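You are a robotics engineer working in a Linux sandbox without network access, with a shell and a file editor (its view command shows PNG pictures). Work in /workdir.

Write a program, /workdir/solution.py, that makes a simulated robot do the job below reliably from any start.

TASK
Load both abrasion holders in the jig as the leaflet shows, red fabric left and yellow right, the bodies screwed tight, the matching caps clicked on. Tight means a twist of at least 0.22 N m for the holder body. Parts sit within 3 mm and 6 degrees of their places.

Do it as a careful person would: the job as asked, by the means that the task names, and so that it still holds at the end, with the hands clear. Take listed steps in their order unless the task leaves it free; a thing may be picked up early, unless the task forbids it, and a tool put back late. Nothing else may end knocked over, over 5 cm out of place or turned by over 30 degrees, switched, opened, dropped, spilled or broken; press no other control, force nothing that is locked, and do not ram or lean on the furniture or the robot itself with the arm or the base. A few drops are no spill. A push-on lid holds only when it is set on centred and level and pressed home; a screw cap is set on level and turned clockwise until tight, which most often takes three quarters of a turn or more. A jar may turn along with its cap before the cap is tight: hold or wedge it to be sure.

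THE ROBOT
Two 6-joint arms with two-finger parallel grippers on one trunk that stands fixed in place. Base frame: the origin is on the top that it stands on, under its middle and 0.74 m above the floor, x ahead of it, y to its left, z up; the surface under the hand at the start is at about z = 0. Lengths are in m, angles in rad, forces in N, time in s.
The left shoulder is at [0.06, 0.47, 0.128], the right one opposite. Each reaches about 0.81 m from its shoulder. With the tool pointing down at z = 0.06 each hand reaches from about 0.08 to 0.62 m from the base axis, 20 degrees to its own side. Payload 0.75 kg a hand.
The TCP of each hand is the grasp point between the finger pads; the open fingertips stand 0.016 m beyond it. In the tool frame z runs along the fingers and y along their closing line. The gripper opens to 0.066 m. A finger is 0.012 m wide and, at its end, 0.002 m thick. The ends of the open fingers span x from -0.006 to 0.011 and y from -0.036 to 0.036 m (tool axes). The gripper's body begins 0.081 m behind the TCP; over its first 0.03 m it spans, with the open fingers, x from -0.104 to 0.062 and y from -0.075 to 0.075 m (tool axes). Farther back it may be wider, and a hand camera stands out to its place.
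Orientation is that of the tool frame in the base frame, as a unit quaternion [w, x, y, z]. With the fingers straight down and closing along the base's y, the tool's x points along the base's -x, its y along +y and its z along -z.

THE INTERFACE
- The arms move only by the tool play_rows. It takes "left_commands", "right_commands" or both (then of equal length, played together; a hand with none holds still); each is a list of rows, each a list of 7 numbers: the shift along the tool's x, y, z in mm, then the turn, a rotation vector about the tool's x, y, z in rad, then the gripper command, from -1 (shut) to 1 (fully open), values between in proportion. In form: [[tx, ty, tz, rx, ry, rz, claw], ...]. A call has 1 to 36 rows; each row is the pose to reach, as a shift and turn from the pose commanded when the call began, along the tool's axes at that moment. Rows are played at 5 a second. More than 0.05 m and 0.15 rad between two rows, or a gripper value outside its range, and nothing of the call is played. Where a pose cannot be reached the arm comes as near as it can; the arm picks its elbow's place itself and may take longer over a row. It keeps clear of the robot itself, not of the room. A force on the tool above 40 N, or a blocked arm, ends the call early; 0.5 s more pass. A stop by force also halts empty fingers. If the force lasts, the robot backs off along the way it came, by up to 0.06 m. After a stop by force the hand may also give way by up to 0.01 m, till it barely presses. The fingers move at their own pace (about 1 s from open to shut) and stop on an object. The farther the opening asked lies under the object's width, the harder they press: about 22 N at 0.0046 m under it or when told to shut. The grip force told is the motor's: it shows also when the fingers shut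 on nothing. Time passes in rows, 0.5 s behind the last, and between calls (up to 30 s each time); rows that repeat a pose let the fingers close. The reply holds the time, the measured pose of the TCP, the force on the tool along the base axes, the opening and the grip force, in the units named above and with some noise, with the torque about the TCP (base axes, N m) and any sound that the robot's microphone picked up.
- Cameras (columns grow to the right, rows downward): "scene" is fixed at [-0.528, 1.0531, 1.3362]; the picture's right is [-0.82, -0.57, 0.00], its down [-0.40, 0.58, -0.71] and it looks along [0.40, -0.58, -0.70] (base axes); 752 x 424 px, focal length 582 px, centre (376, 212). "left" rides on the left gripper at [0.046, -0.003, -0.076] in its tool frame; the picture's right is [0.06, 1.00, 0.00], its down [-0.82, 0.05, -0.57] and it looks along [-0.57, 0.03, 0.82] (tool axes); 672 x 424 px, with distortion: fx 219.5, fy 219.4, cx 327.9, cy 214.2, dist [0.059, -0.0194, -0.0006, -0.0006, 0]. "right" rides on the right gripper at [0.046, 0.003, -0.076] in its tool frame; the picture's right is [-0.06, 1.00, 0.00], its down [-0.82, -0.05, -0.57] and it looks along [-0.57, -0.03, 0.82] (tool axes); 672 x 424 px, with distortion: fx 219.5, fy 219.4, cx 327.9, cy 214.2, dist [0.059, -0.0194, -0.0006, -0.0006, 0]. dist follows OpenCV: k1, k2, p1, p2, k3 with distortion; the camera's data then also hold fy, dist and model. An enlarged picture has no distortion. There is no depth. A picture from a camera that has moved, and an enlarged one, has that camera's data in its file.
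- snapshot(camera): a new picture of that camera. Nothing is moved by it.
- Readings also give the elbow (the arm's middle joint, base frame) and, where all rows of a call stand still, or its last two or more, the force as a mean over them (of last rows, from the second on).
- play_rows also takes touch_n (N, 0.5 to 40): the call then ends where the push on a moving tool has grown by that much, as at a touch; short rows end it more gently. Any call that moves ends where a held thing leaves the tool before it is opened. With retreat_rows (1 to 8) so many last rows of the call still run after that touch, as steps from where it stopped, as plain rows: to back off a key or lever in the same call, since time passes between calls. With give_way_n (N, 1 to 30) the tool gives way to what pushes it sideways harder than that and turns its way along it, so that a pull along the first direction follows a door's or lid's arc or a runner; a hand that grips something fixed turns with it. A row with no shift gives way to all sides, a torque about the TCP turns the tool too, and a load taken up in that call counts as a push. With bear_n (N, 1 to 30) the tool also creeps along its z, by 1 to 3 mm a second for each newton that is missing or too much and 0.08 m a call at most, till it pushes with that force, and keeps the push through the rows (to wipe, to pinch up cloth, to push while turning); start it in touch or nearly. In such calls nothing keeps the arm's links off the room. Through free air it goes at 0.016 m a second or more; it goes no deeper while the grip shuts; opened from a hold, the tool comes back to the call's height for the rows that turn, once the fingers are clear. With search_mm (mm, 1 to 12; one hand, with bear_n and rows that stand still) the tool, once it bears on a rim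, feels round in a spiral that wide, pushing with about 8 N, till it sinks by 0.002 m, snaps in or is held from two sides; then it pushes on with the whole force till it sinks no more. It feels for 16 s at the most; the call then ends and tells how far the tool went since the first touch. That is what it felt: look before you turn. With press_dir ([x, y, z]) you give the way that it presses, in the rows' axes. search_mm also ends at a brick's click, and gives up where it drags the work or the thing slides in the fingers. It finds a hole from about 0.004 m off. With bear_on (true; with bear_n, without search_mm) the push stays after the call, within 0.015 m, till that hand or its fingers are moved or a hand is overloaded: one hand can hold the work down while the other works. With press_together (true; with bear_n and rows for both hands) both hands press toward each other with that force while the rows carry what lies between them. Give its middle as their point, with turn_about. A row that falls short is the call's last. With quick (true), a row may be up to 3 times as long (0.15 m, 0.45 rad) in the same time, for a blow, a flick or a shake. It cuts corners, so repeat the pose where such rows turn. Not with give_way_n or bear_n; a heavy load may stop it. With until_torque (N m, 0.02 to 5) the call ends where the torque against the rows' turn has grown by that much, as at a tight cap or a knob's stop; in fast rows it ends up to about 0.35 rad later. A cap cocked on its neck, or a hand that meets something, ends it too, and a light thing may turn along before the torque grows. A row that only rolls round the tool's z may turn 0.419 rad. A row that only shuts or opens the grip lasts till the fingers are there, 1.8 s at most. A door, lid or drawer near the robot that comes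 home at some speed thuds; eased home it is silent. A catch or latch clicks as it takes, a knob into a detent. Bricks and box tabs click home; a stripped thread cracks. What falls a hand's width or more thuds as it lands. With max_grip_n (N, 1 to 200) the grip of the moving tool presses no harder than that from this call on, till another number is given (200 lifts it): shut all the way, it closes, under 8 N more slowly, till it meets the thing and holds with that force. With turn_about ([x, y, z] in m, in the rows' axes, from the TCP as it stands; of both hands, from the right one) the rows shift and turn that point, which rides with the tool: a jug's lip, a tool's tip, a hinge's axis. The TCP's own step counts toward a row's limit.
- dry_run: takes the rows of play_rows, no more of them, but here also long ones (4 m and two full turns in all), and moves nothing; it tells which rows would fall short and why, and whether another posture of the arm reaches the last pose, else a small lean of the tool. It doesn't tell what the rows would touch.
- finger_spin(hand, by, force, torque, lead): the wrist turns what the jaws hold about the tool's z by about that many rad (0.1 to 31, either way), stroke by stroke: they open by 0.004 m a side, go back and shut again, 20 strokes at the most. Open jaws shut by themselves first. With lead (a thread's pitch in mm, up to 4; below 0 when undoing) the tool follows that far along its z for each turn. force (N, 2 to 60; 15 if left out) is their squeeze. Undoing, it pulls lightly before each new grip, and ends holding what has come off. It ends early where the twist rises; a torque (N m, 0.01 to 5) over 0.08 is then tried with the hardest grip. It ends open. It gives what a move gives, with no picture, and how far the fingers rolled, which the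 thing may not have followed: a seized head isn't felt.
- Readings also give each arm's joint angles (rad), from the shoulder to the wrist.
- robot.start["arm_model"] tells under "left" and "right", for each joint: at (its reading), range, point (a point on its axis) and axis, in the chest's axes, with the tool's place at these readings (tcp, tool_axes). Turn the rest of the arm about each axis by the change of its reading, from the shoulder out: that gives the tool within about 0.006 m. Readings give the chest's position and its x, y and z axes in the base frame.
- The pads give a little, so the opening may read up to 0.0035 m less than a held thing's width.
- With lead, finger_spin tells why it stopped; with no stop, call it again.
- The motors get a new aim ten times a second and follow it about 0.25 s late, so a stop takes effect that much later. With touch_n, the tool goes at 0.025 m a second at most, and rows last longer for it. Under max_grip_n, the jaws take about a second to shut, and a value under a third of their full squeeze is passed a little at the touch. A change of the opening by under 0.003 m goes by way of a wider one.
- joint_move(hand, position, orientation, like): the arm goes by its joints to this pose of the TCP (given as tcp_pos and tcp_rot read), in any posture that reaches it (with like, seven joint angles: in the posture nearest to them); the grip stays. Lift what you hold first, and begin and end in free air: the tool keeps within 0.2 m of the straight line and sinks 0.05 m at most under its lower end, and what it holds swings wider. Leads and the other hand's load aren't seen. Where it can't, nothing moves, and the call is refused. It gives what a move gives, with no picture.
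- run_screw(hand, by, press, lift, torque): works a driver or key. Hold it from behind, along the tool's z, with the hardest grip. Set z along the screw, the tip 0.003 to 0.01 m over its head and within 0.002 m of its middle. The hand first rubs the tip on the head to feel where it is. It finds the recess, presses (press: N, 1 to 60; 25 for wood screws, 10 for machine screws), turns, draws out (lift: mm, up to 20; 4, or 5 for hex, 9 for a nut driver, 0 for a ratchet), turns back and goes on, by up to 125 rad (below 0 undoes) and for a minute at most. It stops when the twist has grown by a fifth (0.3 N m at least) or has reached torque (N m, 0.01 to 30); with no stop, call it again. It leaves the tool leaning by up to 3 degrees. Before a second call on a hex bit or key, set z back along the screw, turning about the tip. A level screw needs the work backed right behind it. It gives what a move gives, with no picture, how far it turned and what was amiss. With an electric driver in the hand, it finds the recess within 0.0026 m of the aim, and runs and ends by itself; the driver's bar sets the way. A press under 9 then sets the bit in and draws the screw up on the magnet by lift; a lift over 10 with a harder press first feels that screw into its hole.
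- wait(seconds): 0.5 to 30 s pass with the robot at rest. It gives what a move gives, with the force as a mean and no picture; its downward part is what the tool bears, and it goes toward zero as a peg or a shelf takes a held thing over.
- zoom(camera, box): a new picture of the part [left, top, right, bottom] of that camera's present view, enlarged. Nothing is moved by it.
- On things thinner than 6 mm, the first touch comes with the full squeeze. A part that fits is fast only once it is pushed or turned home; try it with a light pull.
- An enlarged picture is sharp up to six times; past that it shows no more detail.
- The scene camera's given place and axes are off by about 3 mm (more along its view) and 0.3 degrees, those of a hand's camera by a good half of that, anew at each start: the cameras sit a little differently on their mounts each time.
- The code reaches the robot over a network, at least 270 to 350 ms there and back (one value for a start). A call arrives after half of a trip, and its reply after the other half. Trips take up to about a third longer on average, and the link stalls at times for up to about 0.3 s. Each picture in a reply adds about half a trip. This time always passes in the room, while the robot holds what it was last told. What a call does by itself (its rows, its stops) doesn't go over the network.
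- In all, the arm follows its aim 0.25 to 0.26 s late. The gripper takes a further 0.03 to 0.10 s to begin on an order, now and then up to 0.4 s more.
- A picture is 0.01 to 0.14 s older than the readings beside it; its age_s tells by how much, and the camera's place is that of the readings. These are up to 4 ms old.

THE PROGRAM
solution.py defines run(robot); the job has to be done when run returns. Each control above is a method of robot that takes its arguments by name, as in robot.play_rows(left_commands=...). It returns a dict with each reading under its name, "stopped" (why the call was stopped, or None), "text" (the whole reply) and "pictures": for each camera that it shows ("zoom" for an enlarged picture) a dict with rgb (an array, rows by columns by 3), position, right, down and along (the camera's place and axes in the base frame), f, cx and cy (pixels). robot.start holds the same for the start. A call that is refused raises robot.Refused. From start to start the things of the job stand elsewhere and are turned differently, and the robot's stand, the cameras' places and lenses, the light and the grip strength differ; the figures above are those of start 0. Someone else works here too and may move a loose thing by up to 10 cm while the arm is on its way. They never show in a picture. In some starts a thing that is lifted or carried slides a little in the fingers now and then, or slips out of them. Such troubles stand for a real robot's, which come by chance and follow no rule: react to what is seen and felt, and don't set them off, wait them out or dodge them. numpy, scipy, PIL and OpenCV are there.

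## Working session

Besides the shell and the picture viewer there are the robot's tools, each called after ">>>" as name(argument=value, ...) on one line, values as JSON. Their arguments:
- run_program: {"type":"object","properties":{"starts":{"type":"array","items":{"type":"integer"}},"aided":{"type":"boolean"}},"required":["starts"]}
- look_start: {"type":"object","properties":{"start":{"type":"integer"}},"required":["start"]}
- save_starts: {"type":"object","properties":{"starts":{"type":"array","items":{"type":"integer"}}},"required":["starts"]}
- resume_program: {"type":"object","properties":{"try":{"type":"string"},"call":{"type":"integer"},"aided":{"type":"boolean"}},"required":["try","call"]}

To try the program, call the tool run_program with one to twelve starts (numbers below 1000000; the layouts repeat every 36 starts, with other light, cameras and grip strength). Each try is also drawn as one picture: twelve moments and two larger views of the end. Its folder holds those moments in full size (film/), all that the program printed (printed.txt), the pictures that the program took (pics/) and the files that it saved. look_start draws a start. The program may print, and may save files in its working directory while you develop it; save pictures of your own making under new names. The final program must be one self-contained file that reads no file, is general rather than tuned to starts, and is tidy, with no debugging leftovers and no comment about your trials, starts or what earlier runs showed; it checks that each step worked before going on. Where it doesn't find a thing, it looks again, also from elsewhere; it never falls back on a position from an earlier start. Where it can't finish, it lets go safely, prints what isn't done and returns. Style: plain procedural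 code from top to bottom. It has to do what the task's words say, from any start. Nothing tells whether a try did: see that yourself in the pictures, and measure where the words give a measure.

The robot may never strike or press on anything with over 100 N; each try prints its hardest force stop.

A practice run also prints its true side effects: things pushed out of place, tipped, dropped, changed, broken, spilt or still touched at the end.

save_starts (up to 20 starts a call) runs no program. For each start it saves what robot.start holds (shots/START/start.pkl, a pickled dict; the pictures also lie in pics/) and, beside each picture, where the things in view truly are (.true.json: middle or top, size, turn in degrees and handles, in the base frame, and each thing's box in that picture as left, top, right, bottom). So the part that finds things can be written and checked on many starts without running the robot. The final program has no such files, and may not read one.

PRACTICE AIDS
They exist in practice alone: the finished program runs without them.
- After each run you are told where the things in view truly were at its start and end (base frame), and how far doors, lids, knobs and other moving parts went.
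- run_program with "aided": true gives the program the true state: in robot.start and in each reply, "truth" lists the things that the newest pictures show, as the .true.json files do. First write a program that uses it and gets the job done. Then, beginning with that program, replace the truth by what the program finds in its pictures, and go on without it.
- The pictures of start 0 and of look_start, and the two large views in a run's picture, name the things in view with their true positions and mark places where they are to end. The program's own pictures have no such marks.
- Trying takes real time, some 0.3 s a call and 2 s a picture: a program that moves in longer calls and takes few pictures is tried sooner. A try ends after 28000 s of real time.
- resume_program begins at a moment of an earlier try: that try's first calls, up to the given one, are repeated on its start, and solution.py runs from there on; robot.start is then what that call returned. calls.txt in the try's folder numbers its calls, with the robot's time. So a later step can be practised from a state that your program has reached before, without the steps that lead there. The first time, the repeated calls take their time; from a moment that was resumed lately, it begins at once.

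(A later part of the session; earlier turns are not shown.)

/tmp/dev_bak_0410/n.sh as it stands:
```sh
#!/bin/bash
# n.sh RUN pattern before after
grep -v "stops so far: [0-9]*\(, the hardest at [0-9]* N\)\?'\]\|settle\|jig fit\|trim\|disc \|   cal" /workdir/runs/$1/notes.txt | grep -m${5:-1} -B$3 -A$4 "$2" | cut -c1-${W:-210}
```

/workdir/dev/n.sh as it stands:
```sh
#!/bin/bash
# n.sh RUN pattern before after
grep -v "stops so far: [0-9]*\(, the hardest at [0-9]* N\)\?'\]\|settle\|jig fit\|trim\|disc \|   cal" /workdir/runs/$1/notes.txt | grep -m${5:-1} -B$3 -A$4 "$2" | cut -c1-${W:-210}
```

>>> run_program(starts=[76,81,82,83,84,85,86,87], aided=true)

```text
start 76: the program ran to its end; ended at 1221 s after 550 calls; force stops 0; side effects: none; picture: runs/027_start76/film.png
truly, at the start (base frame, m): ring nut middle [0.112, 0.093, 0.007], turned -80.0 degrees; red fabric disc middle [0.364, -0.142, 0.02], turned 89.0 degrees; foam disc middle [0.366, 0.121, 0.021], turned 90.0 degrees; steel insert middle [0.248, 0.16, 0.009], turned -87.0 degrees; spindle middle [0.362, -0.014, 0.051], turned 90.0 degrees; loading weight middle [0.251, 0.279, 0.012], turned -78.0 degrees; ring nut middle [0.284, -0.217, 0.007], turned -110.0 degrees; yellow fabric disc middle [0.362, 0.055, 0.02], turned 90.0 degrees; foam disc middle [0.362, -0.205, 0.021], turned 90.0 degrees; steel insert middle [0.196, -0.426, 0.009], turned 167.0 degrees; spindle middle [0.362, -0.066, 0.051], turned 90.0 degrees; loading weight middle [0.428, -0.311, 0.012], turned -8.0 degrees; holder body middle [0.158, 0.274, 0.021], turned 64.0 degrees; red marker cap middle [0.137, -0.143, 0.008], turned -99.0 degrees; holder body middle [0.372, -0.506, 0.021], turned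 -1.0 degrees; yellow marker cap middle [0.126, -0.017, 0.008], turned 174.0 degrees
truly, at the end (base frame, m): ring nut middle [0.262, 0.01, 0.015], turned -92.0 degrees; spindle middle [0.262, 0.01, 0.084], turned -19.0 degrees; loading weight middle [0.263, 0.01, 0.104], turned -78.0 degrees; ring nut middle [0.262, -0.09, 0.015], turned -92.0 degrees; spindle middle [0.262, -0.09, 0.084], turned 88.0 degrees; loading weight middle [0.263, -0.09, 0.104], turned 22.0 degrees; holder body middle [0.262, 0.01, 0.037], turned 56.0 degrees; red marker cap middle [0.262, 0.01, 0.128], turned 130.0 degrees; holder body middle [0.262, -0.09, 0.037], turned 45.0 degrees; yellow marker cap middle [0.263, -0.09, 0.128], turned 144.0 degrees; sieve cover middle [0.202, 0.745, 0.014], turned -90.0 degrees
t 1220.7 cpu 79 MB 435 [8, 8] []

start 81: the program ran to its end; ended at 1266 s after 554 calls; force stops 0; side effects: none; picture: runs/027_start81/film.png
truly, at the start (base frame, m): ring nut middle [0.285, 0.204, 0.007], turned 140.0 degrees; red fabric disc middle [0.362, -0.035, 0.02], turned 90.0 degrees; foam disc middle [0.358, 0.215, 0.021], turned 91.0 degrees; steel insert middle [0.414, 0.388, 0.009], turned 36.0 degrees; spindle middle [0.362, 0.086, 0.051], turned 90.0 degrees; loading weight middle [0.376, 0.464, 0.012], turned -160.0 degrees; ring nut middle [0.275, -0.339, 0.007], turned 89.0 degrees; yellow fabric disc middle [0.361, 0.159, 0.02], turned 91.0 degrees; foam disc middle [0.362, -0.105, 0.021], turned 90.0 degrees; steel insert middle [0.365, -0.202, 0.009], turned 138.0 degrees; spindle middle [0.362, 0.034, 0.051], turned 90.0 degrees; loading weight middle [0.112, 0.055, 0.012], turned -81.0 degrees; holder body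 middle [0.294, 0.292, 0.021], turned 102.0 degrees; red marker cap middle [0.336, -0.306, 0.008], turned -51.0 degrees; holder body middle [0.243, -0.238, 0.021], turned -121.0 degrees; yellow marker cap middle [0.42, 0.253, 0.008], turned -143.0 degrees
truly, at the end (base frame, m): ring nut middle [0.262, 0.11, 0.015], turned 148.0 degrees; spindle middle [0.262, 0.11, 0.084], turned 99.0 degrees; loading weight middle [0.262, 0.11, 0.104], turned 149.0 degrees; ring nut middle [0.262, 0.01, 0.015], turned 148.0 degrees; spindle middle [0.262, 0.01, 0.084], turned -160.0 degrees; loading weight middle [0.262, 0.011, 0.104], turned 31.0 degrees; holder body middle [0.262, 0.11, 0.037], turned 75.0 degrees; red marker cap middle [0.262, 0.11, 0.128], turned 51.0 degrees; holder body middle [0.262, 0.01, 0.037], turned -138.0 degrees; yellow marker cap middle [0.262, 0.011, 0.128], turned 77.0 degrees; leaflet middle [0.576, 0.108, 0.133], turned -84.0 degrees
t 1266.0 cpu 82 MB 435 [8, 8] []

start 82: the program ran to its end; ended at 1261 s after 558 calls; force stops 0; side effects: none; picture: runs/027_start82/film.png
truly, at the start (base frame, m): ring nut middle [0.257, 0.521, 0.007], turned -129.0 degrees; red fabric disc middle [0.36, -0.028, 0.02], turned 93.0 degrees; foam disc middle [0.362, 0.225, 0.021], turned 90.0 degrees; steel insert middle [0.358, 0.35, 0.009], turned -54.0 degrees; spindle middle [0.362, 0.086, 0.051], turned 90.0 degrees; loading weight middle [0.289, 0.221, 0.012], turned -78.0 degrees; ring nut middle [0.189, -0.357, 0.007], turned -122.0 degrees; yellow fabric disc middle [0.359, 0.158, 0.02], turned 92.0 degrees; foam disc middle [0.362, -0.105, 0.021], turned 90.0 degrees; steel insert middle [0.151, -0.136,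 0.009], turned -102.0 degrees; spindle middle [0.362, 0.034, 0.051], turned 90.0 degrees; loading weight middle [0.312, -0.325, 0.012], turned -111.0 degrees; holder body middle [0.086, 0.168, 0.021], turned -102.0 degrees; red marker cap middle [0.319, -0.162, 0.008], turned 135.0 degrees; holder body middle [0.234, -0.18, 0.021], turned -78.0 degrees; yellow marker cap middle [0.164, 0.325, 0.008], turned -16.0 degrees
truly, at the end (base frame, m): ring nut middle [0.262, 0.11, 0.015], turned 148.0 degrees; loading weight middle [0.262, 0.111, 0.104], turned -168.0 degrees; ring nut middle [0.262, 0.01, 0.015], turned -92.0 degrees; spindle middle [0.262, 0.01, 0.084], turned -162.0 degrees; loading weight middle [0.262, 0.01, 0.104], turned -91.0 degrees; holder body middle [0.262, 0.11, 0.037], turned -78.0 degrees; red marker cap middle [0.262, 0.11, 0.128], turned -146.0 degrees; holder body middle [0.262, 0.01, 0.037], turned -106.0 degrees; yellow marker cap middle [0.262, 0.01, 0.128], turned 94.0 degrees
t 1260.5 cpu 75 MB 437 [8, 8] []

start 83: the program ran to its end; ended at 1586 s after 653 calls; force stops 0; side effects: none; picture: runs/027_start83/film.png
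truly, at the start (base frame, m): ring nut middle [0.175, -0.123, 0.007], turned -82.0 degrees; red fabric disc middle [0.36, -0.138, 0.02], turned 89.0 degrees; foam disc middle [0.362, 0.126, 0.021], turned 89.0 degrees; steel insert middle [0.255, 0.181, 0.009], turned -92.0 degrees; spindle middle [0.362, -0.014, 0.051], turned 90.0 degrees; loading weight middle [0.128, 0.035, 0.012], turned -46.0 degrees; ring nut middle [0.192, -0.471, 0.007], turned 144.0 degrees; yellow fabric disc middle [0.363, 0.041, 0.018], turned 85.0 degrees; foam disc middle [0.36, -0.194, 0.021], turned 94.0 degrees; steel insert middle [0.177, -0.31, 0.009], turned -155.0 degrees; spindle middle [0.362, -0.066, 0.051], turned 90.0 degrees; loading weight middle [0.413, -0.462, 0.012], turned -136.0 degrees; holder body middle [0.184, 0.142, 0.021], turned -100.0 degrees; red marker cap middle [0.486, -0.298, 0.008], turned -25.0 degrees; holder body middle [0.138, -0.227, 0.021], turned -100.0 degrees; leaflet middle [0.506, -0.023, 0.133], turned -88.0 degrees
truly, at the end (base frame, m): ring nut middle [0.262, 0.01, 0.015], turned -152.0 degrees; spindle middle [0.262, 0.01, 0.084], turned -40.0 degrees; loading weight middle [0.262, 0.01, 0.104], turned -16.0 degrees; ring nut middle [0.262, -0.09, 0.015], turned -152.0 degrees; spindle middle [0.262, -0.09, 0.084], turned 60.0 degrees; loading weight middle [0.263, -0.09, 0.104], turned -85.0 degrees; holder body middle [0.262, 0.01, 0.037], turned -99.0 degrees; red marker cap middle [0.262, 0.01, 0.128], turned -4.0 degrees; holder body middle [0.262, -0.09, 0.037], turned -138.0 degrees; yellow marker cap middle [0.262, -0.09, 0.128], turned 112.0 degrees; sieve cover middle [0.202, 0.745, 0.014], turned -90.0 degrees
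t 1586.2 cpu 196 MB 533 [8, 8] []

start 84: the program ran to its end; ended at 1406 s after 608 calls; force stops 0; side effects: none; picture: runs/027_start84/film.png
truly, at the start (base frame, m): ring nut middle [0.168, 0.129, 0.007], turned -173.0 degrees; red fabric disc middle [0.361, -0.122, 0.018], turned 84.0 degrees; foam disc middle [0.367, 0.131, 0.021], turned 89.0 degrees; steel insert middle [0.258, 0.117, 0.009], turned -75.0 degrees; spindle middle [0.362, -0.014, 0.051], turned 90.0 degrees; loading weight middle [0.198, 0.349, 0.012], turned -126.0 degrees; ring nut middle [0.096, -0.297, 0.007], turned 8.0 degrees; yellow fabric disc middle [0.362, 0.055, 0.02], turned 90.0 degrees; foam disc middle [0.361, -0.206, 0.021], turned 86.0 degrees; steel insert middle [0.229, -0.297, 0.009], turned -61.0 degrees; spindle middle [0.362, -0.066, 0.051], turned 90.0 degrees; loading weight middle [0.134, -0.083, 0.012], turned -106.0 degrees; holder body middle [0.445, 0.146, 0.021], turned -162.0 degrees; red marker cap middle [0.42, -0.192, 0.008], turned -2.0 degrees; holder body middle [0.137, -0.164, 0.021], turned 71.0 degrees; yellow marker cap middle [0.315, 0.019, 0.008], turned 85.0 degrees
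truly, at the end (base frame, m): ring nut middle [0.262, 0.01, 0.015], turned 148.0 degrees; spindle middle [0.262, 0.01, 0.084], turned -19.0 degrees; loading weight middle [0.263, 0.011, 0.104], turned -135.0 degrees; ring nut middle [0.262, -0.09, 0.015], turned -32.0 degrees; spindle middle [0.262, -0.09, 0.084], turned 87.0 degrees; loading weight middle [0.262, -0.09, 0.104], turned -146.0 degrees; holder body middle [0.262, 0.01, 0.037], turned 7.0 degrees; red marker cap middle [0.262, 0.01, 0.128], turned 128.0 degrees; holder body middle [0.262, -0.09, 0.037], turned 35.0 degrees; yellow marker cap middle [0.262, -0.09, 0.128], turned 125.0 degrees; sieve cover middle [0.202, 0.745, 0.014], turned -90.0 degrees; leaflet middle [0.55, -0.121, 0.133], turned -88.0 degrees
t 1405.4 cpu 158 MB 529 [8, 8] ['the left hand does not hold the nut']

start 85: the program ran to its end; ended at 1340 s after 598 calls; force stops 0; side effects: none; picture: runs/027_start85/film.png
truly, at the start (base frame, m): ring nut middle [0.113, 0.02, 0.007], turned 64.0 degrees; red fabric disc middle [0.364, -0.019, 0.017], turned 98.0 degrees; foam disc middle [0.362, 0.21, 0.018], turned 82.0 degrees; steel insert middle [0.416, 0.393, 0.009], turned -34.0 degrees; spindle middle [0.362, 0.086, 0.051], turned 90.0 degrees; loading weight middle [0.386, 0.302, 0.012], turned 161.0 degrees; ring nut middle [0.058, -0.144, 0.007], turned -1.0 degrees; yellow fabric disc middle [0.362, 0.155, 0.02], turned 90.0 degrees; foam disc middle [0.362, -0.105, 0.021], turned 90.0 degrees; steel insert middle [0.275, -0.404, 0.009], turned 39.0 degrees; spindle middle [0.362, 0.034, 0.051], turned 90.0 degrees; loading weight middle [0.298, -0.279, 0.012], turned -3.0 degrees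; holder body middle [0.28, 0.423, 0.021], turned 154.0 degrees; red marker cap middle [0.419, 0.062, 0.008], turned 32.0 degrees; holder body middle [0.244, -0.137, 0.021], turned 167.0 degrees; yellow marker cap middle [0.128, 0.236, 0.008], turned 115.0 degrees
truly, at the end (base frame, m): ring nut middle [0.262, 0.11, 0.015], turned -32.0 degrees; spindle middle [0.262, 0.11, 0.084], turned 100.0 degrees; loading weight middle [0.262, 0.109, 0.104], turned 142.0 degrees; ring nut middle [0.262, 0.01, 0.015], turned 28.0 degrees; spindle middle [0.262, 0.01, 0.084], turned -160.0 degrees; loading weight middle [0.262, 0.01, 0.104], turned 6.0 degrees; holder body middle [0.262, 0.11, 0.037], turned 95.0 degrees; red marker cap middle [0.262, 0.11, 0.128], turned 72.0 degrees; holder body middle [0.262, 0.01, 0.037], turned 135.0 degrees; yellow marker cap middle [0.262, 0.01, 0.128], turned -125.0 degrees
t 1339.5 cpu 108 MB 413 [8, 8] ['the left arm was stopped (stopped in row 9 (lef']

start 86: the program ran to its end; ended at 1477 s after 645 calls; force stops 1, the hardest at 40 N; side effects: none; picture: runs/027_start86/film.png
truly, at the start (base frame, m): ring nut middle [0.124, 0.259, 0.007], turned 7.0 degrees; red fabric disc middle [0.362, -0.135, 0.02], turned 90.0 degrees; foam disc middle [0.361, 0.101, 0.015], turned 94.0 degrees; steel insert middle [0.255, 0.24, 0.009], turned -121.0 degrees; spindle middle [0.362, -0.014, 0.051], turned 90.0 degrees; loading weight middle [0.423, 0.238, 0.012], turned 114.0 degrees; ring nut middle [0.165, -0.039, 0.007], turned -170.0 degrees; yellow fabric disc middle [0.363, 0.041, 0.018], turned 96.0 degrees; foam disc middle [0.362, -0.205, 0.021], turned 90.0 degrees; steel insert middle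 [0.42, -0.176, 0.009], turned -99.0 degrees; spindle middle [0.362, -0.066, 0.051], turned 90.0 degrees; loading weight middle [0.161, -0.112, 0.012], turned -3.0 degrees; holder body middle [0.255, 0.33, 0.021], turned 48.0 degrees; red marker cap middle [0.363, -0.465, 0.008], turned 15.0 degrees; holder body middle [0.214, -0.434, 0.021], turned 66.0 degrees; yellow marker cap middle [0.244, 0.141, 0.008], turned -180.0 degrees
truly, at the end (base frame, m): ring nut middle [0.262, 0.01, 0.015], turned 28.0 degrees; loading weight middle [0.263, 0.01, 0.104], turned 91.0 degrees; ring nut middle [0.262, -0.09, 0.015], turned -92.0 degrees; spindle middle [0.262, -0.09, 0.084], turned 88.0 degrees; loading weight middle [0.263, -0.09, 0.104], turned -114.0 degrees; holder body middle [0.262, 0.01, 0.037], turned 20.0 degrees; red marker cap middle [0.262, 0.01, 0.128], turned -34.0 degrees; holder body middle [0.262, -0.09, 0.037], turned 78.0 degrees; yellow marker cap middle [0.262, -0.09, 0.128], turned 0.0 degrees; sieve cover middle [0.202, 0.745, 0.014], turned -90.0 degrees
t 1476.8 cpu 120 MB 428 [8, 8] ['the right hand was stopped']

start 87: the program ran to its end; ended at 1472 s after 617 calls; force stops 0; side effects: none; picture: runs/027_start87/film.png
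truly, at the start (base frame, m): ring nut middle [0.292, 0.342, 0.007], turned -31.0 degrees; red fabric disc middle [0.364, -0.136, 0.02], turned 89.0 degrees; foam disc middle [0.363, 0.109, 0.017], turned 84.0 degrees; steel insert middle [0.193, -0.092, 0.009], turned 83.0 degrees; spindle middle [0.362, -0.014, 0.051], turned 90.0 degrees; loading weight middle [0.235, 0.221, 0.012], turned -74.0 degrees; ring nut middle [0.091, -0.08, 0.007], turned -159.0 degrees; yellow fabric disc middle [0.362, 0.055, 0.02], turned 90.0 degrees; foam disc middle [0.362, -0.198, 0.021], turned 88.0 degrees; steel insert middle [0.2, -0.218, 0.009], turned 176.0 degrees; spindle middle [0.362, -0.066, 0.051], turned 90.0 degrees; loading weight middle [0.26, -0.472, 0.012], turned -170.0 degrees; holder body middle [0.457, 0.284, 0.021], turned 79.0 degrees; red marker cap middle [0.225, -0.286, 0.008], turned 158.0 degrees; holder body middle [0.324, -0.394, 0.021], turned 10.0 degrees; yellow marker cap middle [0.093, 0.191, 0.008], turned -138.0 degrees
truly, at the end (base frame, m): ring nut middle [0.262, 0.01, 0.015], turned -92.0 degrees; loading weight middle [0.263, 0.01, 0.104], turned -65.0 degrees; ring nut middle [0.262, -0.09, 0.015], turned -152.0 degrees; spindle middle [0.262, -0.09, 0.084], turned 60.0 degrees; loading weight middle [0.262, -0.089, 0.104], turned -109.0 degrees; holder body middle [0.262, 0.01, 0.037], turned 40.0 degrees; red marker cap middle [0.263, 0.01, 0.128], turned 58.0 degrees; holder body middle [0.262, -0.09, 0.037], turned 16.0 degrees; yellow marker cap middle [0.262, -0.09, 0.128], turned 170.0 degrees; leaflet middle [0.535, -0.096, 0.133], turned -79.0 degrees
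t 1471.8 cpu 187 MB 521 [8, 8] ['the right arm was stopped (stopped in row 6 (ri', 'the right arm was stopped (stopped in row 9 (ri']
```

```bash
cd /workdir/dev; W=250 ./n.sh 027_start86 'hand was stopped' 7 8 1; echo; W=200 ./n.sh 027_start87 'arm was stopped' 3 3 2 | grep -v spot; echo;  W=200 ./n.sh 027_start84 'trouble' 4 4 1| grep -v spot; echo; W=220 ./n.sh 027_start83 '^survey\|^found\|spot' 0 0 12
```

```text
   truth [('holder body', [-3.0, 42.0], [0.017, 0.058], 0)]
   inspect 385 body 0.78 [0.4  0.3  0.   0.   0.   0.02]
== checkpoint 389 body t 851.5
pick right body [ 216.97 -425.21    0.35] yaw 0.35 -0.0 room 9.39 t 851.5
   seen 388 body 0.71 [-1.92 -0.87  0.21] [0. 0. 1.]
   lower [ 0.72 -0.    0.39]
   reply 393 871.3 ['stopped in row 2 (right hand): the force on the tool passed its limit at 40 N (the readings are from after the stop); the commanded pose is now the measured one']
!! trouble the right hand was stopped
   tight route -15.0
   spot [397, 399] body [ 214.49 -423.61   20.77] [-0.01  0.03  1.  ] score 0.8 0.75 [0.77 0.84] 0.94 0
   spot [397, 399] body [ 213.17 -422.62   23.22] [-0.09  0.15  0.99] score 0.67 0.64 [0.6  0.78] 0.94 1
   spot [397, 399] body [ 213.05 -423.67   21.57] [-0.16  0.01  0.99] score 0.64 0.63 [0.6  0.73] 0.91 2
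   tight route -15.0
   spot [403, 406] body [ 214.45 -423.7    21.25] [0.   0.01 1.  ] score 0.76 0.58 [0.74 0.88] 0.99 0
   spot [403, 406] body [ 214.12 -422.33   23.67] [-0.09  0.14  0.99] score 0.39 0.41 [0.41 0.49] 0.92 1
   spot [403, 406] body [ 213.85 -424.63   24.17] [-0.1  -0.15  0.98] score 0.34 0.33 [0.35 0.46] 0.9 2

   lower [-0.13  0.03  0.27]
   gripped nut 43.3 32.6 [ 0.01  0.33 -0.24]
   reply 70 153.0 ['stopped in row 6 (right hand): the held thing left the tool; the commanded pose is now the measured one']
!! trouble the right arm was stopped (stopped in row 6 (right hand): the held thing left the tool; the commanded pose is now the measured one)
   anchor 157.5 [-0.06 -1.14  0.12 -0.04  1.02  0.03] [ 2.05 19.39  9.17 -1.43 -2.26  2.19] []
--
   gripped weight 50.9 32.9 [ 0.04 -0.23  0.16]
set in right weight -1 yaw 0.87 0.0 t 1216.8
   reply 513 1219.8 ['stopped in row 9 (right hand): the held thing left the tool; the commanded pose is now the measured one']
!! trouble the right arm was stopped (stopped in row 9 (right hand): the held thing left the tool; the commanded pose is now the measured one)
   anchor 1224.2 [-0.64 -2.   -2.4  -0.01  4.43 -0.34] [-1.68 14.85 17.05  1.87 -5.76 -2.45] []

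pick left nut [166.92 124.46  -1.42] yaw -1.22 -0.0 room 24.54 t 75.0
   seen 43 nut 0.78 [-2.74 -1.61  1.51] [0. 0. 1.]
   lower [-0.31  0.65 -0.22]
   gripped nut 0.1 26.1 [-0.17  0.55 -1.32]
!! trouble the left hand does not hold the nut

survey 16 [('weight', 149, 51, 3.5), ('insert', 277, 196, 3.0), ('body', 204, 159, 2.8), ('weight', 432, -444, 2.5), ('nut', 195, -106, 2.3), ('nut', 212, -454, 2.2), ('insert', 198, -292, 1.9), ('body', 159, -210, 1.8),
--
   spot [81, 83, 85] nut [166.98 -39.64   6.34] [ 0.15 -0.32 -0.93] score 0.86 0.76 [0.65 0.77 0.93] 0.89 6
   spot [81, 83, 85] nut [168.76 -39.44  13.14] [-0.31  0.51 -0.8 ] score 0.76 0.6 [0.52 0.77 0.85] 0.89 5
   spot [81, 83, 85] nut [167.37 -37.84   0.66] [-0.04  0.31 -0.95] score 0.73 0.91 [0.9  0.91 0.93] 0.92 3
   spot [89, 92] nut [167.55 -38.55   6.6 ] [ 0.01 -0.01  1.  ] score 0.74 0.75 [0.74 0.77] 0.97 0
   spot [89, 92] nut [167.61 -38.94   7.95] [0.05 0.08 1.  ] score 0.63 0.6 [0.65 0.7 ] 0.95 2
   spot [89, 92] nut [167.77 -38.95   8.69] [-0.06  0.1   0.99] score 0.57 0.57 [0.62 0.63] 0.95 1
found nut mat [167.47 -38.49   6.95] [0. 0. 1.] [([0.262, 0.01, 0.015], 0), ([0.147, -0.056, 0.007], 0)]
--
   spot [597, 599, 601] yellow cap [179.52 122.59   9.58] [-0.04 -0.    1.  ] score 0.92 0.88 [0.88 0.9  0.93] 0.99 0
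   spot [597, 599, 601] yellow cap [179.28 121.57  10.36] [0.02 0.21 0.98] score 0.92 0.86 [0.81 0.9  0.93] 0.98 2
   spot [597, 599, 601] yellow cap [180.03 122.01   9.95] [-0.14  0.12  0.98] score 0.92 0.85 [0.8  0.9  0.92] 0.99 1
   spot [605, 608, 611] yellow cap [179.62 122.03   7.93] [-0.02  0.    1.  ] score 0.78 0.66 [0.8  0.81 0.82] 0.96 2
```

```bash
cd /workdir; ls dev runs; wc -l dev/p*.py solution.py
```

```text
dev:
G.npy
base0.py
build.py
bundle.py
cal1.py
cal2.py
cal3.py
cal4.py
dbg.py
e1.py
e2.py
e3.py
e4.py
e5.py
e5run.py
e6.py
e6run.py
e7.py
e7run.py
e8run.py
ed.py
fing.py
fing2.py
held.pkl
held19.pkl
held_a.pkl
kin0.py
lay.py
ld.py
mkheld.py
n.sh
off.py
old1
old2
p1.py
p2a.py
p2b.py
p2c.py
p2d.py
p3a.py
p3b.py
prof.py
secfit.py
show.py
slim.py
t1.py
t10.py
t11.py
t12.py
t13.py
t14.py
t15.py
t16.py
t17.py
t18.py
t19.py
t2.py
t20.py
t21.py
t22.py
t23.py
t24.py
t25.py
t3.py
t4.py
t5.py
t6.py
t7.py
t8.py
t9.py
undefined.py
v1.py
views.pkl
views2.pkl
vis0.py
x1.py
x2.py

runs:
001_start0
003_start7
004_start7
005_start2
005_start7
006_start4
006_start7
007_start1
007_start11
007_start12
007_start17
007_start3
007_start8
008_start0
009_start0
010_start0
011_start0
012_start0
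013_start0
014_start1
014_start11
015_start0
015_start12
015_start14
015_start17
015_start2
015_start3
015_start4
015_start7
016_start0
017_start0
017_start1
017_start12
017_start14
018_start0
018_start1
018_start12
018_start14
019_start10
019_start11
019_start12
019_start17
019_start2
019_start3
019_start4
019_start5
019_start6
019_start7
019_start8
019_start9
020_start11
021_start11
021_start13
021_start15
021_start16
021_start18
021_start19
021_start36
021_start37
021_start39
021_start4
021_start43
021_start50
022_start11
022_start4
022_start43
023_start13
023_start15
023_start16
023_start18
023_start19
023_start36
023_start37
023_start39
024_start38
024_start40
024_start41
024_start42
024_start44
024_start45
024_start46
024_start47
024_start48
024_start49
025_start38
025_start40
025_start42
025_start45
025_start47
025_start48
025_start51
025_start52
026_start72
026_start73
026_start74
026_start75
026_start77
026_start78
026_start79
026_start80
027_start76
027_start81
027_start82
027_start83
027_start84
027_start85
027_start86
027_start87
   329 dev/p1.py
   276 dev/p2a.py
   213 dev/p2b.py
   248 dev/p2c.py
   163 dev/p2d.py
   333 dev/p3a.py
   801 dev/p3b.py
    28 dev/prof.py
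  2394 solution.py
  4785 total
```

```bash
cd /workdir/dev; cat p1.py
```

```text
"""Load two abrasion holders in the jig, in the order of the leaflet.

Each arm first calibrates its joint offsets by looking at the jig. All parts are then found,
gripped, measured in the fingers, set in and checked with the hand cameras.
Lengths are in metres; poses are true poses of the TCP unless they are called "read".
"""
from types import SimpleNamespace

import cv2
import numpy as np
from scipy.spatial.transform import Rotation
import pickle, time  #dbg
np.set_printoptions(suppress=True, linewidth=250)  #dbg
LOG = []  #dbg
TEXT = []; T0 = time.time()  #dbg
def note(*a): TEXT.append(' '.join(str(np.round(x, 2)) if isinstance(x, (np.ndarray, float, np.floating)) else str(x) for x in a))  #dbg
def dump(robot, full=True): full and pickle.dump(dict(log=LOG, start={k: v for k, v in robot.start.items() if k != "pictures"}), open("log.pkl", "wb")); open('notes.txt', 'w').write('\n'.join(TEXT) + '\n')  #dbg

UP = np.array([0.0, 0.0, 1.0])
JOINTS = [0, 1, 3, 4, 5, 6]     # the joints of the arm model that move
TIP = 0.0154                    # fingertips beyond the TCP
TIP_CORNERS = np.array([[-0.0015, 0, TIP], [0.0105, 0, TIP]])
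OPEN = 0.066                    # widest opening
REACH = 0.594                   # farthest that the wrist is sent from the shoulder
# Calibration: joint offsets, shoulder and elbow flex, shift of the base, turn of the camera mount,
# shift of the camera mount. These are the spreads expected of them.
CALIBRATION_SPREAD = np.array([0.06, 0.02, 0.02, 0.08, 0.05, 0.05, 0.02, 0.01, 0.03, 0.03, 0.002,
                               0.003, 0.003, 0.003, 0.0005, 0.0005, 0.0005])
# Joint offsets from which a pose is approached, so that friction always holds the joints back alike.
RUN_UP = np.array([0.008, -0.02, -0.035, 0.02, 0.045, 0.06])


class Trouble(Exception):
    """A step did not work."""


class Moved(Trouble):
    """Things no longer lie where they were seen."""


# ---------------------------------------------------------------- kinematics

def turn(vector):
    return cv2.Rodrigues(np.asarray(vector, float))[0]


def turn_vector(matrix):
    return Rotation.from_matrix(matrix).as_rotvec()


def unit(v):
    return v / (np.linalg.norm(v, axis=-1, keepdims=True) + 1e-12)


def wrap(angle, period=2 * np.pi):
    return (angle + period / 2) % period - period / 2


def downward(yaw, lean=0.0):
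    """Tool axes with the camera looking toward the heading yaw, and the fingers down or leaning toward it."""
    return turn(UP * yaw) @ np.diag([-1.0, 1.0, -1.0]) @ turn([0, -lean, 0])


def heading(R):
    return np.arctan2(-R[0, 1], R[1, 1])


def leaning(R):
    return np.arctan2(-R[2, 0], -R[2, 2])


def forward(hand, q):
    """Pose of the TCP, Jacobian and joint places for joint angles q."""
    R, t = np.eye(3), np.zeros(3)
    axes, points = np.zeros((6, 3)), np.zeros((6, 3))
    for i in range(6):
        axes[i], points[i] = R @ hand.axes[i], R @ hand.points[i] + t
        R = R @ turn(hand.axes[i] * (q[i] - hand.zero[i]))
        t = points[i] - R @ hand.points[i]
    p = R @ hand.tcp + t
    return p, R @ hand.tool, np.vstack([np.cross(axes, p - points).T, axes.T]), points


def inverse(hand, p, R, q):
    for _ in range(40):
        at, axes, jacobian, _ = forward(hand, q)
        error = np.r_[p - at, turn_vector(R @ axes.T)]
        if np.abs(error).max() < 1e-5:
            return q
        step = np.linalg.solve(jacobian.T @ jacobian + 1e-6 * np.eye(6), jacobian.T @ error)
        q = q + step * min(1.0, 0.3 / np.abs(step).max())
    raise Trouble("a pose is out of reach")


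def levers(hand, q):
    """How far the wrist stands out from the shoulder and from the elbow."""
    points = forward(hand, q)[3]
    return np.linalg.norm((points[4] - points[1])[:2]), np.linalg.norm((points[4] - points[2])[:2])


def joint_errors(hand, q):
    shoulder, elbow = levers(hand, q)
    errors = hand.calibration[:6].copy()
    errors[1:3] += hand.calibration[6:8] * [shoulder - 0.45, elbow - 0.28]
    return errors


def true_pose(hand, q):
    p, R = forward(hand, q + joint_errors(hand, q))[:2]
    return p + hand.calibration[8:11] + hand.trim, R


def joints_for(hand, p, R, near):
    """Read joint angles at which the tool truly has this pose."""
    q = inverse(hand, p - hand.calibration[8:11] - hand.trim, R, near)
    q = q - joint_errors(hand, q)
    if (q < hand.ranges[:, 0]).any() or (q > hand.ranges[:, 1]).any():
        raise Trouble("a pose is beyond a joint's range")
    return q


def shoulder(hand):
    return (hand.points[1] + hand.calibration[8:11])[:2]


def ceiling(hand, p, R=downward(0)):
    """The highest that the TCP gets over p with these tool axes."""
    fingers = R[:, 2] * hand.wrist_length
    out = np.linalg.norm((p - fingers)[:2] - shoulder(hand))
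    return hand.points[1][2] + fingers[2] + np.sqrt(REACH ** 2 - out ** 2) if out < REACH else -1.0


def bearing(hand, p):
    x, y = p[:2] - shoulder(hand)
    return np.arctan2(y, x)


def unwrapped(hand, p, R):
    """The heading of a pose, counted as the wrist's last joint has to turn for it."""
    return bearing(hand, p) + wrap(heading(R) - bearing(hand, p))


def room_at_base(hand, p, R):
    """How much nearer the gripper may come to its own arm's base. It needs more room when it is turned aside."""
    aside = abs(wrap(heading(R) - bearing(hand, p)))
    return np.linalg.norm((p - 0.035 * R[:, 2])[:2] - shoulder(hand)) - 0.14 - 0.04 * min(aside, 1)


def can_stand(hand, p, R):
    return (p[2] <= ceiling(hand, p, R) and room_at_base(hand, p, R) > -0.012
            and abs(unwrapped(hand, p, R) - bearing(hand, p)) < 2.8)


# ---------------------------------------------------------------- moving

def new_hand(robot, name):
    model = robot.start["arm_model"][name]
    chest = np.array(robot.start["chest position"])
    hand = SimpleNamespace(
        robot=robot, name=name, side=1 if name == "left" else -1,
        zero=np.array(model["at"])[JOINTS], axes=unit(np.array(model["axis"])[JOINTS]),
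        ranges=np.array(model["range"])[JOINTS],
        points=np.array(model["point"])[JOINTS] + chest, tcp=np.array(model["tcp"]) + chest,
        tool=Rotation.from_matrix(np.array(model["tool_axes"]).T).as_matrix(),
        calibration=np.zeros(len(CALIBRATION_SPREAD)), trim=np.zeros(3), views=[],
        lag=np.zeros(6), lifting=False, adrift=True, opening=OPEN, heard="",
        load=None, held=None, gripped=None, glimpses=[])
    hand.wrist_length = np.linalg.norm(hand.tcp - hand.points[4])
    take_reading(hand, robot.start)
    hand.command = hand.q.copy()
    hand.aim = hand.q.copy()
    seen = robot.start["pictures"][name]
    p, R = forward(hand, hand.q)[:2]
    hand.mount = R.T @ (seen["position"] - p)
    hand.mount_axes = R.T @ picture_axes(seen)
    hand.mount_shift = np.zeros(3)
    hand.lens = lens(seen)
    return hand


def lens(picture):
    return dict(focus=np.array([picture["f"], picture.get("fy", picture["f"])]), size=picture["rgb"].shape[1::-1],
                centre=np.array([picture["cx"], picture["cy"]]), dist=picture.get("dist", np.zeros(5)))


def picture_axes(picture):
    return Rotation.from_matrix(np.array([picture["right"], picture["down"], picture["along"]]).T).as_matrix()


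def joints_read(hand, p, R, coarse):
    """Joint angles refined by the tool's pose, which is read more finely, unless that leaves them in doubt."""
    try:
        fine = inverse(hand, p, R, coarse)
    except Trouble:
        return coarse
    return fine if np.abs(fine - coarse).max() < 0.1 else coarse


def take_reading(hand, reply):
    w, x, y, z = reply[hand.name + "_tcp_rot"]
    hand.q = joints_read(hand, np.array(reply[hand.name + "_tcp_pos"]), Rotation.from_quat([x, y, z, w]).as_matrix(),
                         np.array(reply[hand.name + "_joint angles"])[JOINTS])
    hand.width = reply[hand.name + "_grip_width"]
    hand.torque = reply[hand.name + "_torque"][2]
    hand.heard += "".join(line for line in reply.get("text", "").splitlines() if line.startswith("heard"))
    hand.reply = reply  #dbg


def pose(hand):
    return true_pose(hand, hand.q)


def rows_for(hand, commands):
    p0, R0 = forward(hand, hand.command)[:2]
    claw = float(np.clip(2 * hand.opening / OPEN - 1, -1, 1))
    poses = [forward(hand, q)[:2] for q in commands]
    return [[*(R0.T @ (p - p0) * 1000).tolist(), *turn_vector(R0.T @ R).tolist(), claw] for p, R in poses]


def play(hand, commands, **options):
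    """Play joint commands as rows. Returns why the call was stopped, or None."""
    for first in range(0, len(commands), 36):
        part = commands[first:first + 36]
        reply = hand.robot.play_rows(**{hand.name + "_commands": rows_for(hand, part)}, **options)
        take_reading(hand, reply)
        hand.command = part[-1]
        LOG.append(dict(kind='move', h=hand.name, cmd=part[-1], aim=hand.aim, q=hand.q, pose=pose(hand), r={k: v for k, v in reply.items() if k.startswith(hand.name) or k == 't'}, n=len(part)))  #dbg
        extra = [l for l in reply['text'].split('\n') if not l.startswith(('t:', 'left_', 'right_', 'left joints', 'right joints', 'chest', 'truth', 'stops so far'))]  #dbg
        if extra: note('   reply', len(LOG), reply['t'], extra)  #dbg
        if reply["stopped"] or "out of reach" in reply["text"]:
            hand.command, hand.aim, hand.lifting, hand.adrift = hand.q.copy(), hand.q.copy(), False, True
            return reply["stopped"] or "out of reach"
    return None


def anchor(hand):
    """Rows count from the commanded pose, which is known only roughly after a stop: set it anew, in free air."""
    if hand.adrift:
        p, R = forward(hand, hand.command)[:2]
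        x, y, z, w = Rotation.from_matrix(R).as_quat().tolist()
        reply = hand.robot.joint_move(hand=hand.name, position=p.tolist(), orientation=[w, x, y, z],
                                      like=np.insert(hand.command, 2, 0).tolist())
        before = hand.q  #dbg
        take_reading(hand, reply)
        note('   anchor', reply['t'], (hand.q - before) * 1000, (hand.q - hand.command) * 1000, [l for l in reply['text'].split('\n') if not l.startswith(('t:', 'left', 'right', 'chest', 'truth'))])  #dbg
        hand.adrift = False


def drive(hand, aims):
    """Take the joints through aims, which nothing should stop."""
    stopped = play(hand, commands_for(hand, aims))
    if stopped:
        raise Trouble(f"the {hand.name} arm was stopped ({stopped})")


def commands_for(hand, aims):
    """Commands that take the joints through aims despite their friction, in rows of allowed length."""
    commands, last = [], hand.command
    for aim in aims:
        if abs(aim[1] - hand.aim[1]) > 0.002:
            hand.lifting = aim[1] < hand.aim[1]
        hand.aim = aim
        command = aim - hand.lag
        if hand.lifting:
            command[1] -= 0.008 + 0.065 * levers(hand, aim)[0]
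        (p0, R0), (p1, R1) = forward(hand, last)[:2], forward(hand, command)[:2]
        steps = int(max(np.linalg.norm(p1 - p0) / 0.047, np.linalg.norm(turn_vector(R0.T @ R1)) / 0.146)) + 1
        commands += [last + (command - last) * (i + 1) / steps for i in range(steps)]
        last = command
    return commands


def line(hand, p0, R0, p1, R1, step):
    """Poses along a straight move, without its beginning."""
    roll = unwrapped(hand, p1, R1) - unwrapped(hand, p0, R0)
    rest = turn_vector(R1 @ R0.T @ turn(-UP * roll))
    count = int(max(np.linalg.norm(p1 - p0) / step, (abs(roll) + np.linalg.norm(rest)) / 0.135)) + 1
    return [(p0 + (p1 - p0) * s, turn(rest * s) @ turn(UP * roll * s) @ R0) for s in np.arange(1, count + 1) / count]


def aims_for(hand, poses):
    aims = [hand.aim]
    for p, R in poses:
        aims.append(joints_for(hand, p, R, aims[-1]))
    return aims[1:]


def aimed_pose(hand):
    return true_pose(hand, hand.aim)


def move(hand, p, R, step=0.03):
    """Move the tool in a straight line."""
    aims = aims_for(hand, line(hand, *aimed_pose(hand), p, R, step))
    drive(hand, aims + aims[-1:] * 2)


def settle(hand, p, R, across, tries=5, point=np.zeros(3), lead=None):
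    """Approach a pose from above again and again, learning the joints' lag, until this point of the tool is in place.

    The aims in lead are passed through first.
    """
    aims = aims_for(hand, line(hand, *aimed_pose(hand), p + UP * 0.008, R, 0.012)) if lead is None else lead
    goal = joints_for(hand, p, R, aims[-1])
    for attempt in range(tries):
        drive(hand, aims + [goal + RUN_UP * share for share in (1, 1, 0.65, 0.35, 0.12, 0, 0)])
        aims = []
        at, axes = pose(hand)
        error, twist = at + axes @ point - p - R @ point, turn_vector(axes @ R.T)
        note('   settle', attempt, error * 1000, (hand.q - goal) * 1000, hand.lag * 1000)  #dbg
        miss, limit = np.linalg.norm(error), across * (1 + 0.25 * attempt)
        if miss > 0.03:
            hand.command, hand.aim, hand.lag, hand.adrift = hand.q.copy(), hand.q.copy(), np.zeros(6), True
            raise Trouble(f"the {hand.name} arm fell short")
        done = (np.linalg.norm(error[:2]) < limit and abs(error[2]) < limit + 0.0006
                and np.linalg.norm(twist[:2]) < 0.008 + 10 * limit and abs(twist[2]) < 0.008 + 10 * limit)
        if done and across < 0.002:
            return
        hand.lag = np.clip(hand.lag + (hand.q - goal) * (0.9 if miss > 0.005 else 0.5 if attempt < 2 else 0.35), -0.04, 0.04)
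        if done:
            return
    if miss > 0.004 + 2 * across:
        raise Trouble(f"the {hand.name} arm does not come to rest where it is sent")


def set_opening(hand, opening):
    hand.opening = opening
    if play(hand, [hand.command] * 2):
        raise Trouble(f"the {hand.name} hand was stopped")
```

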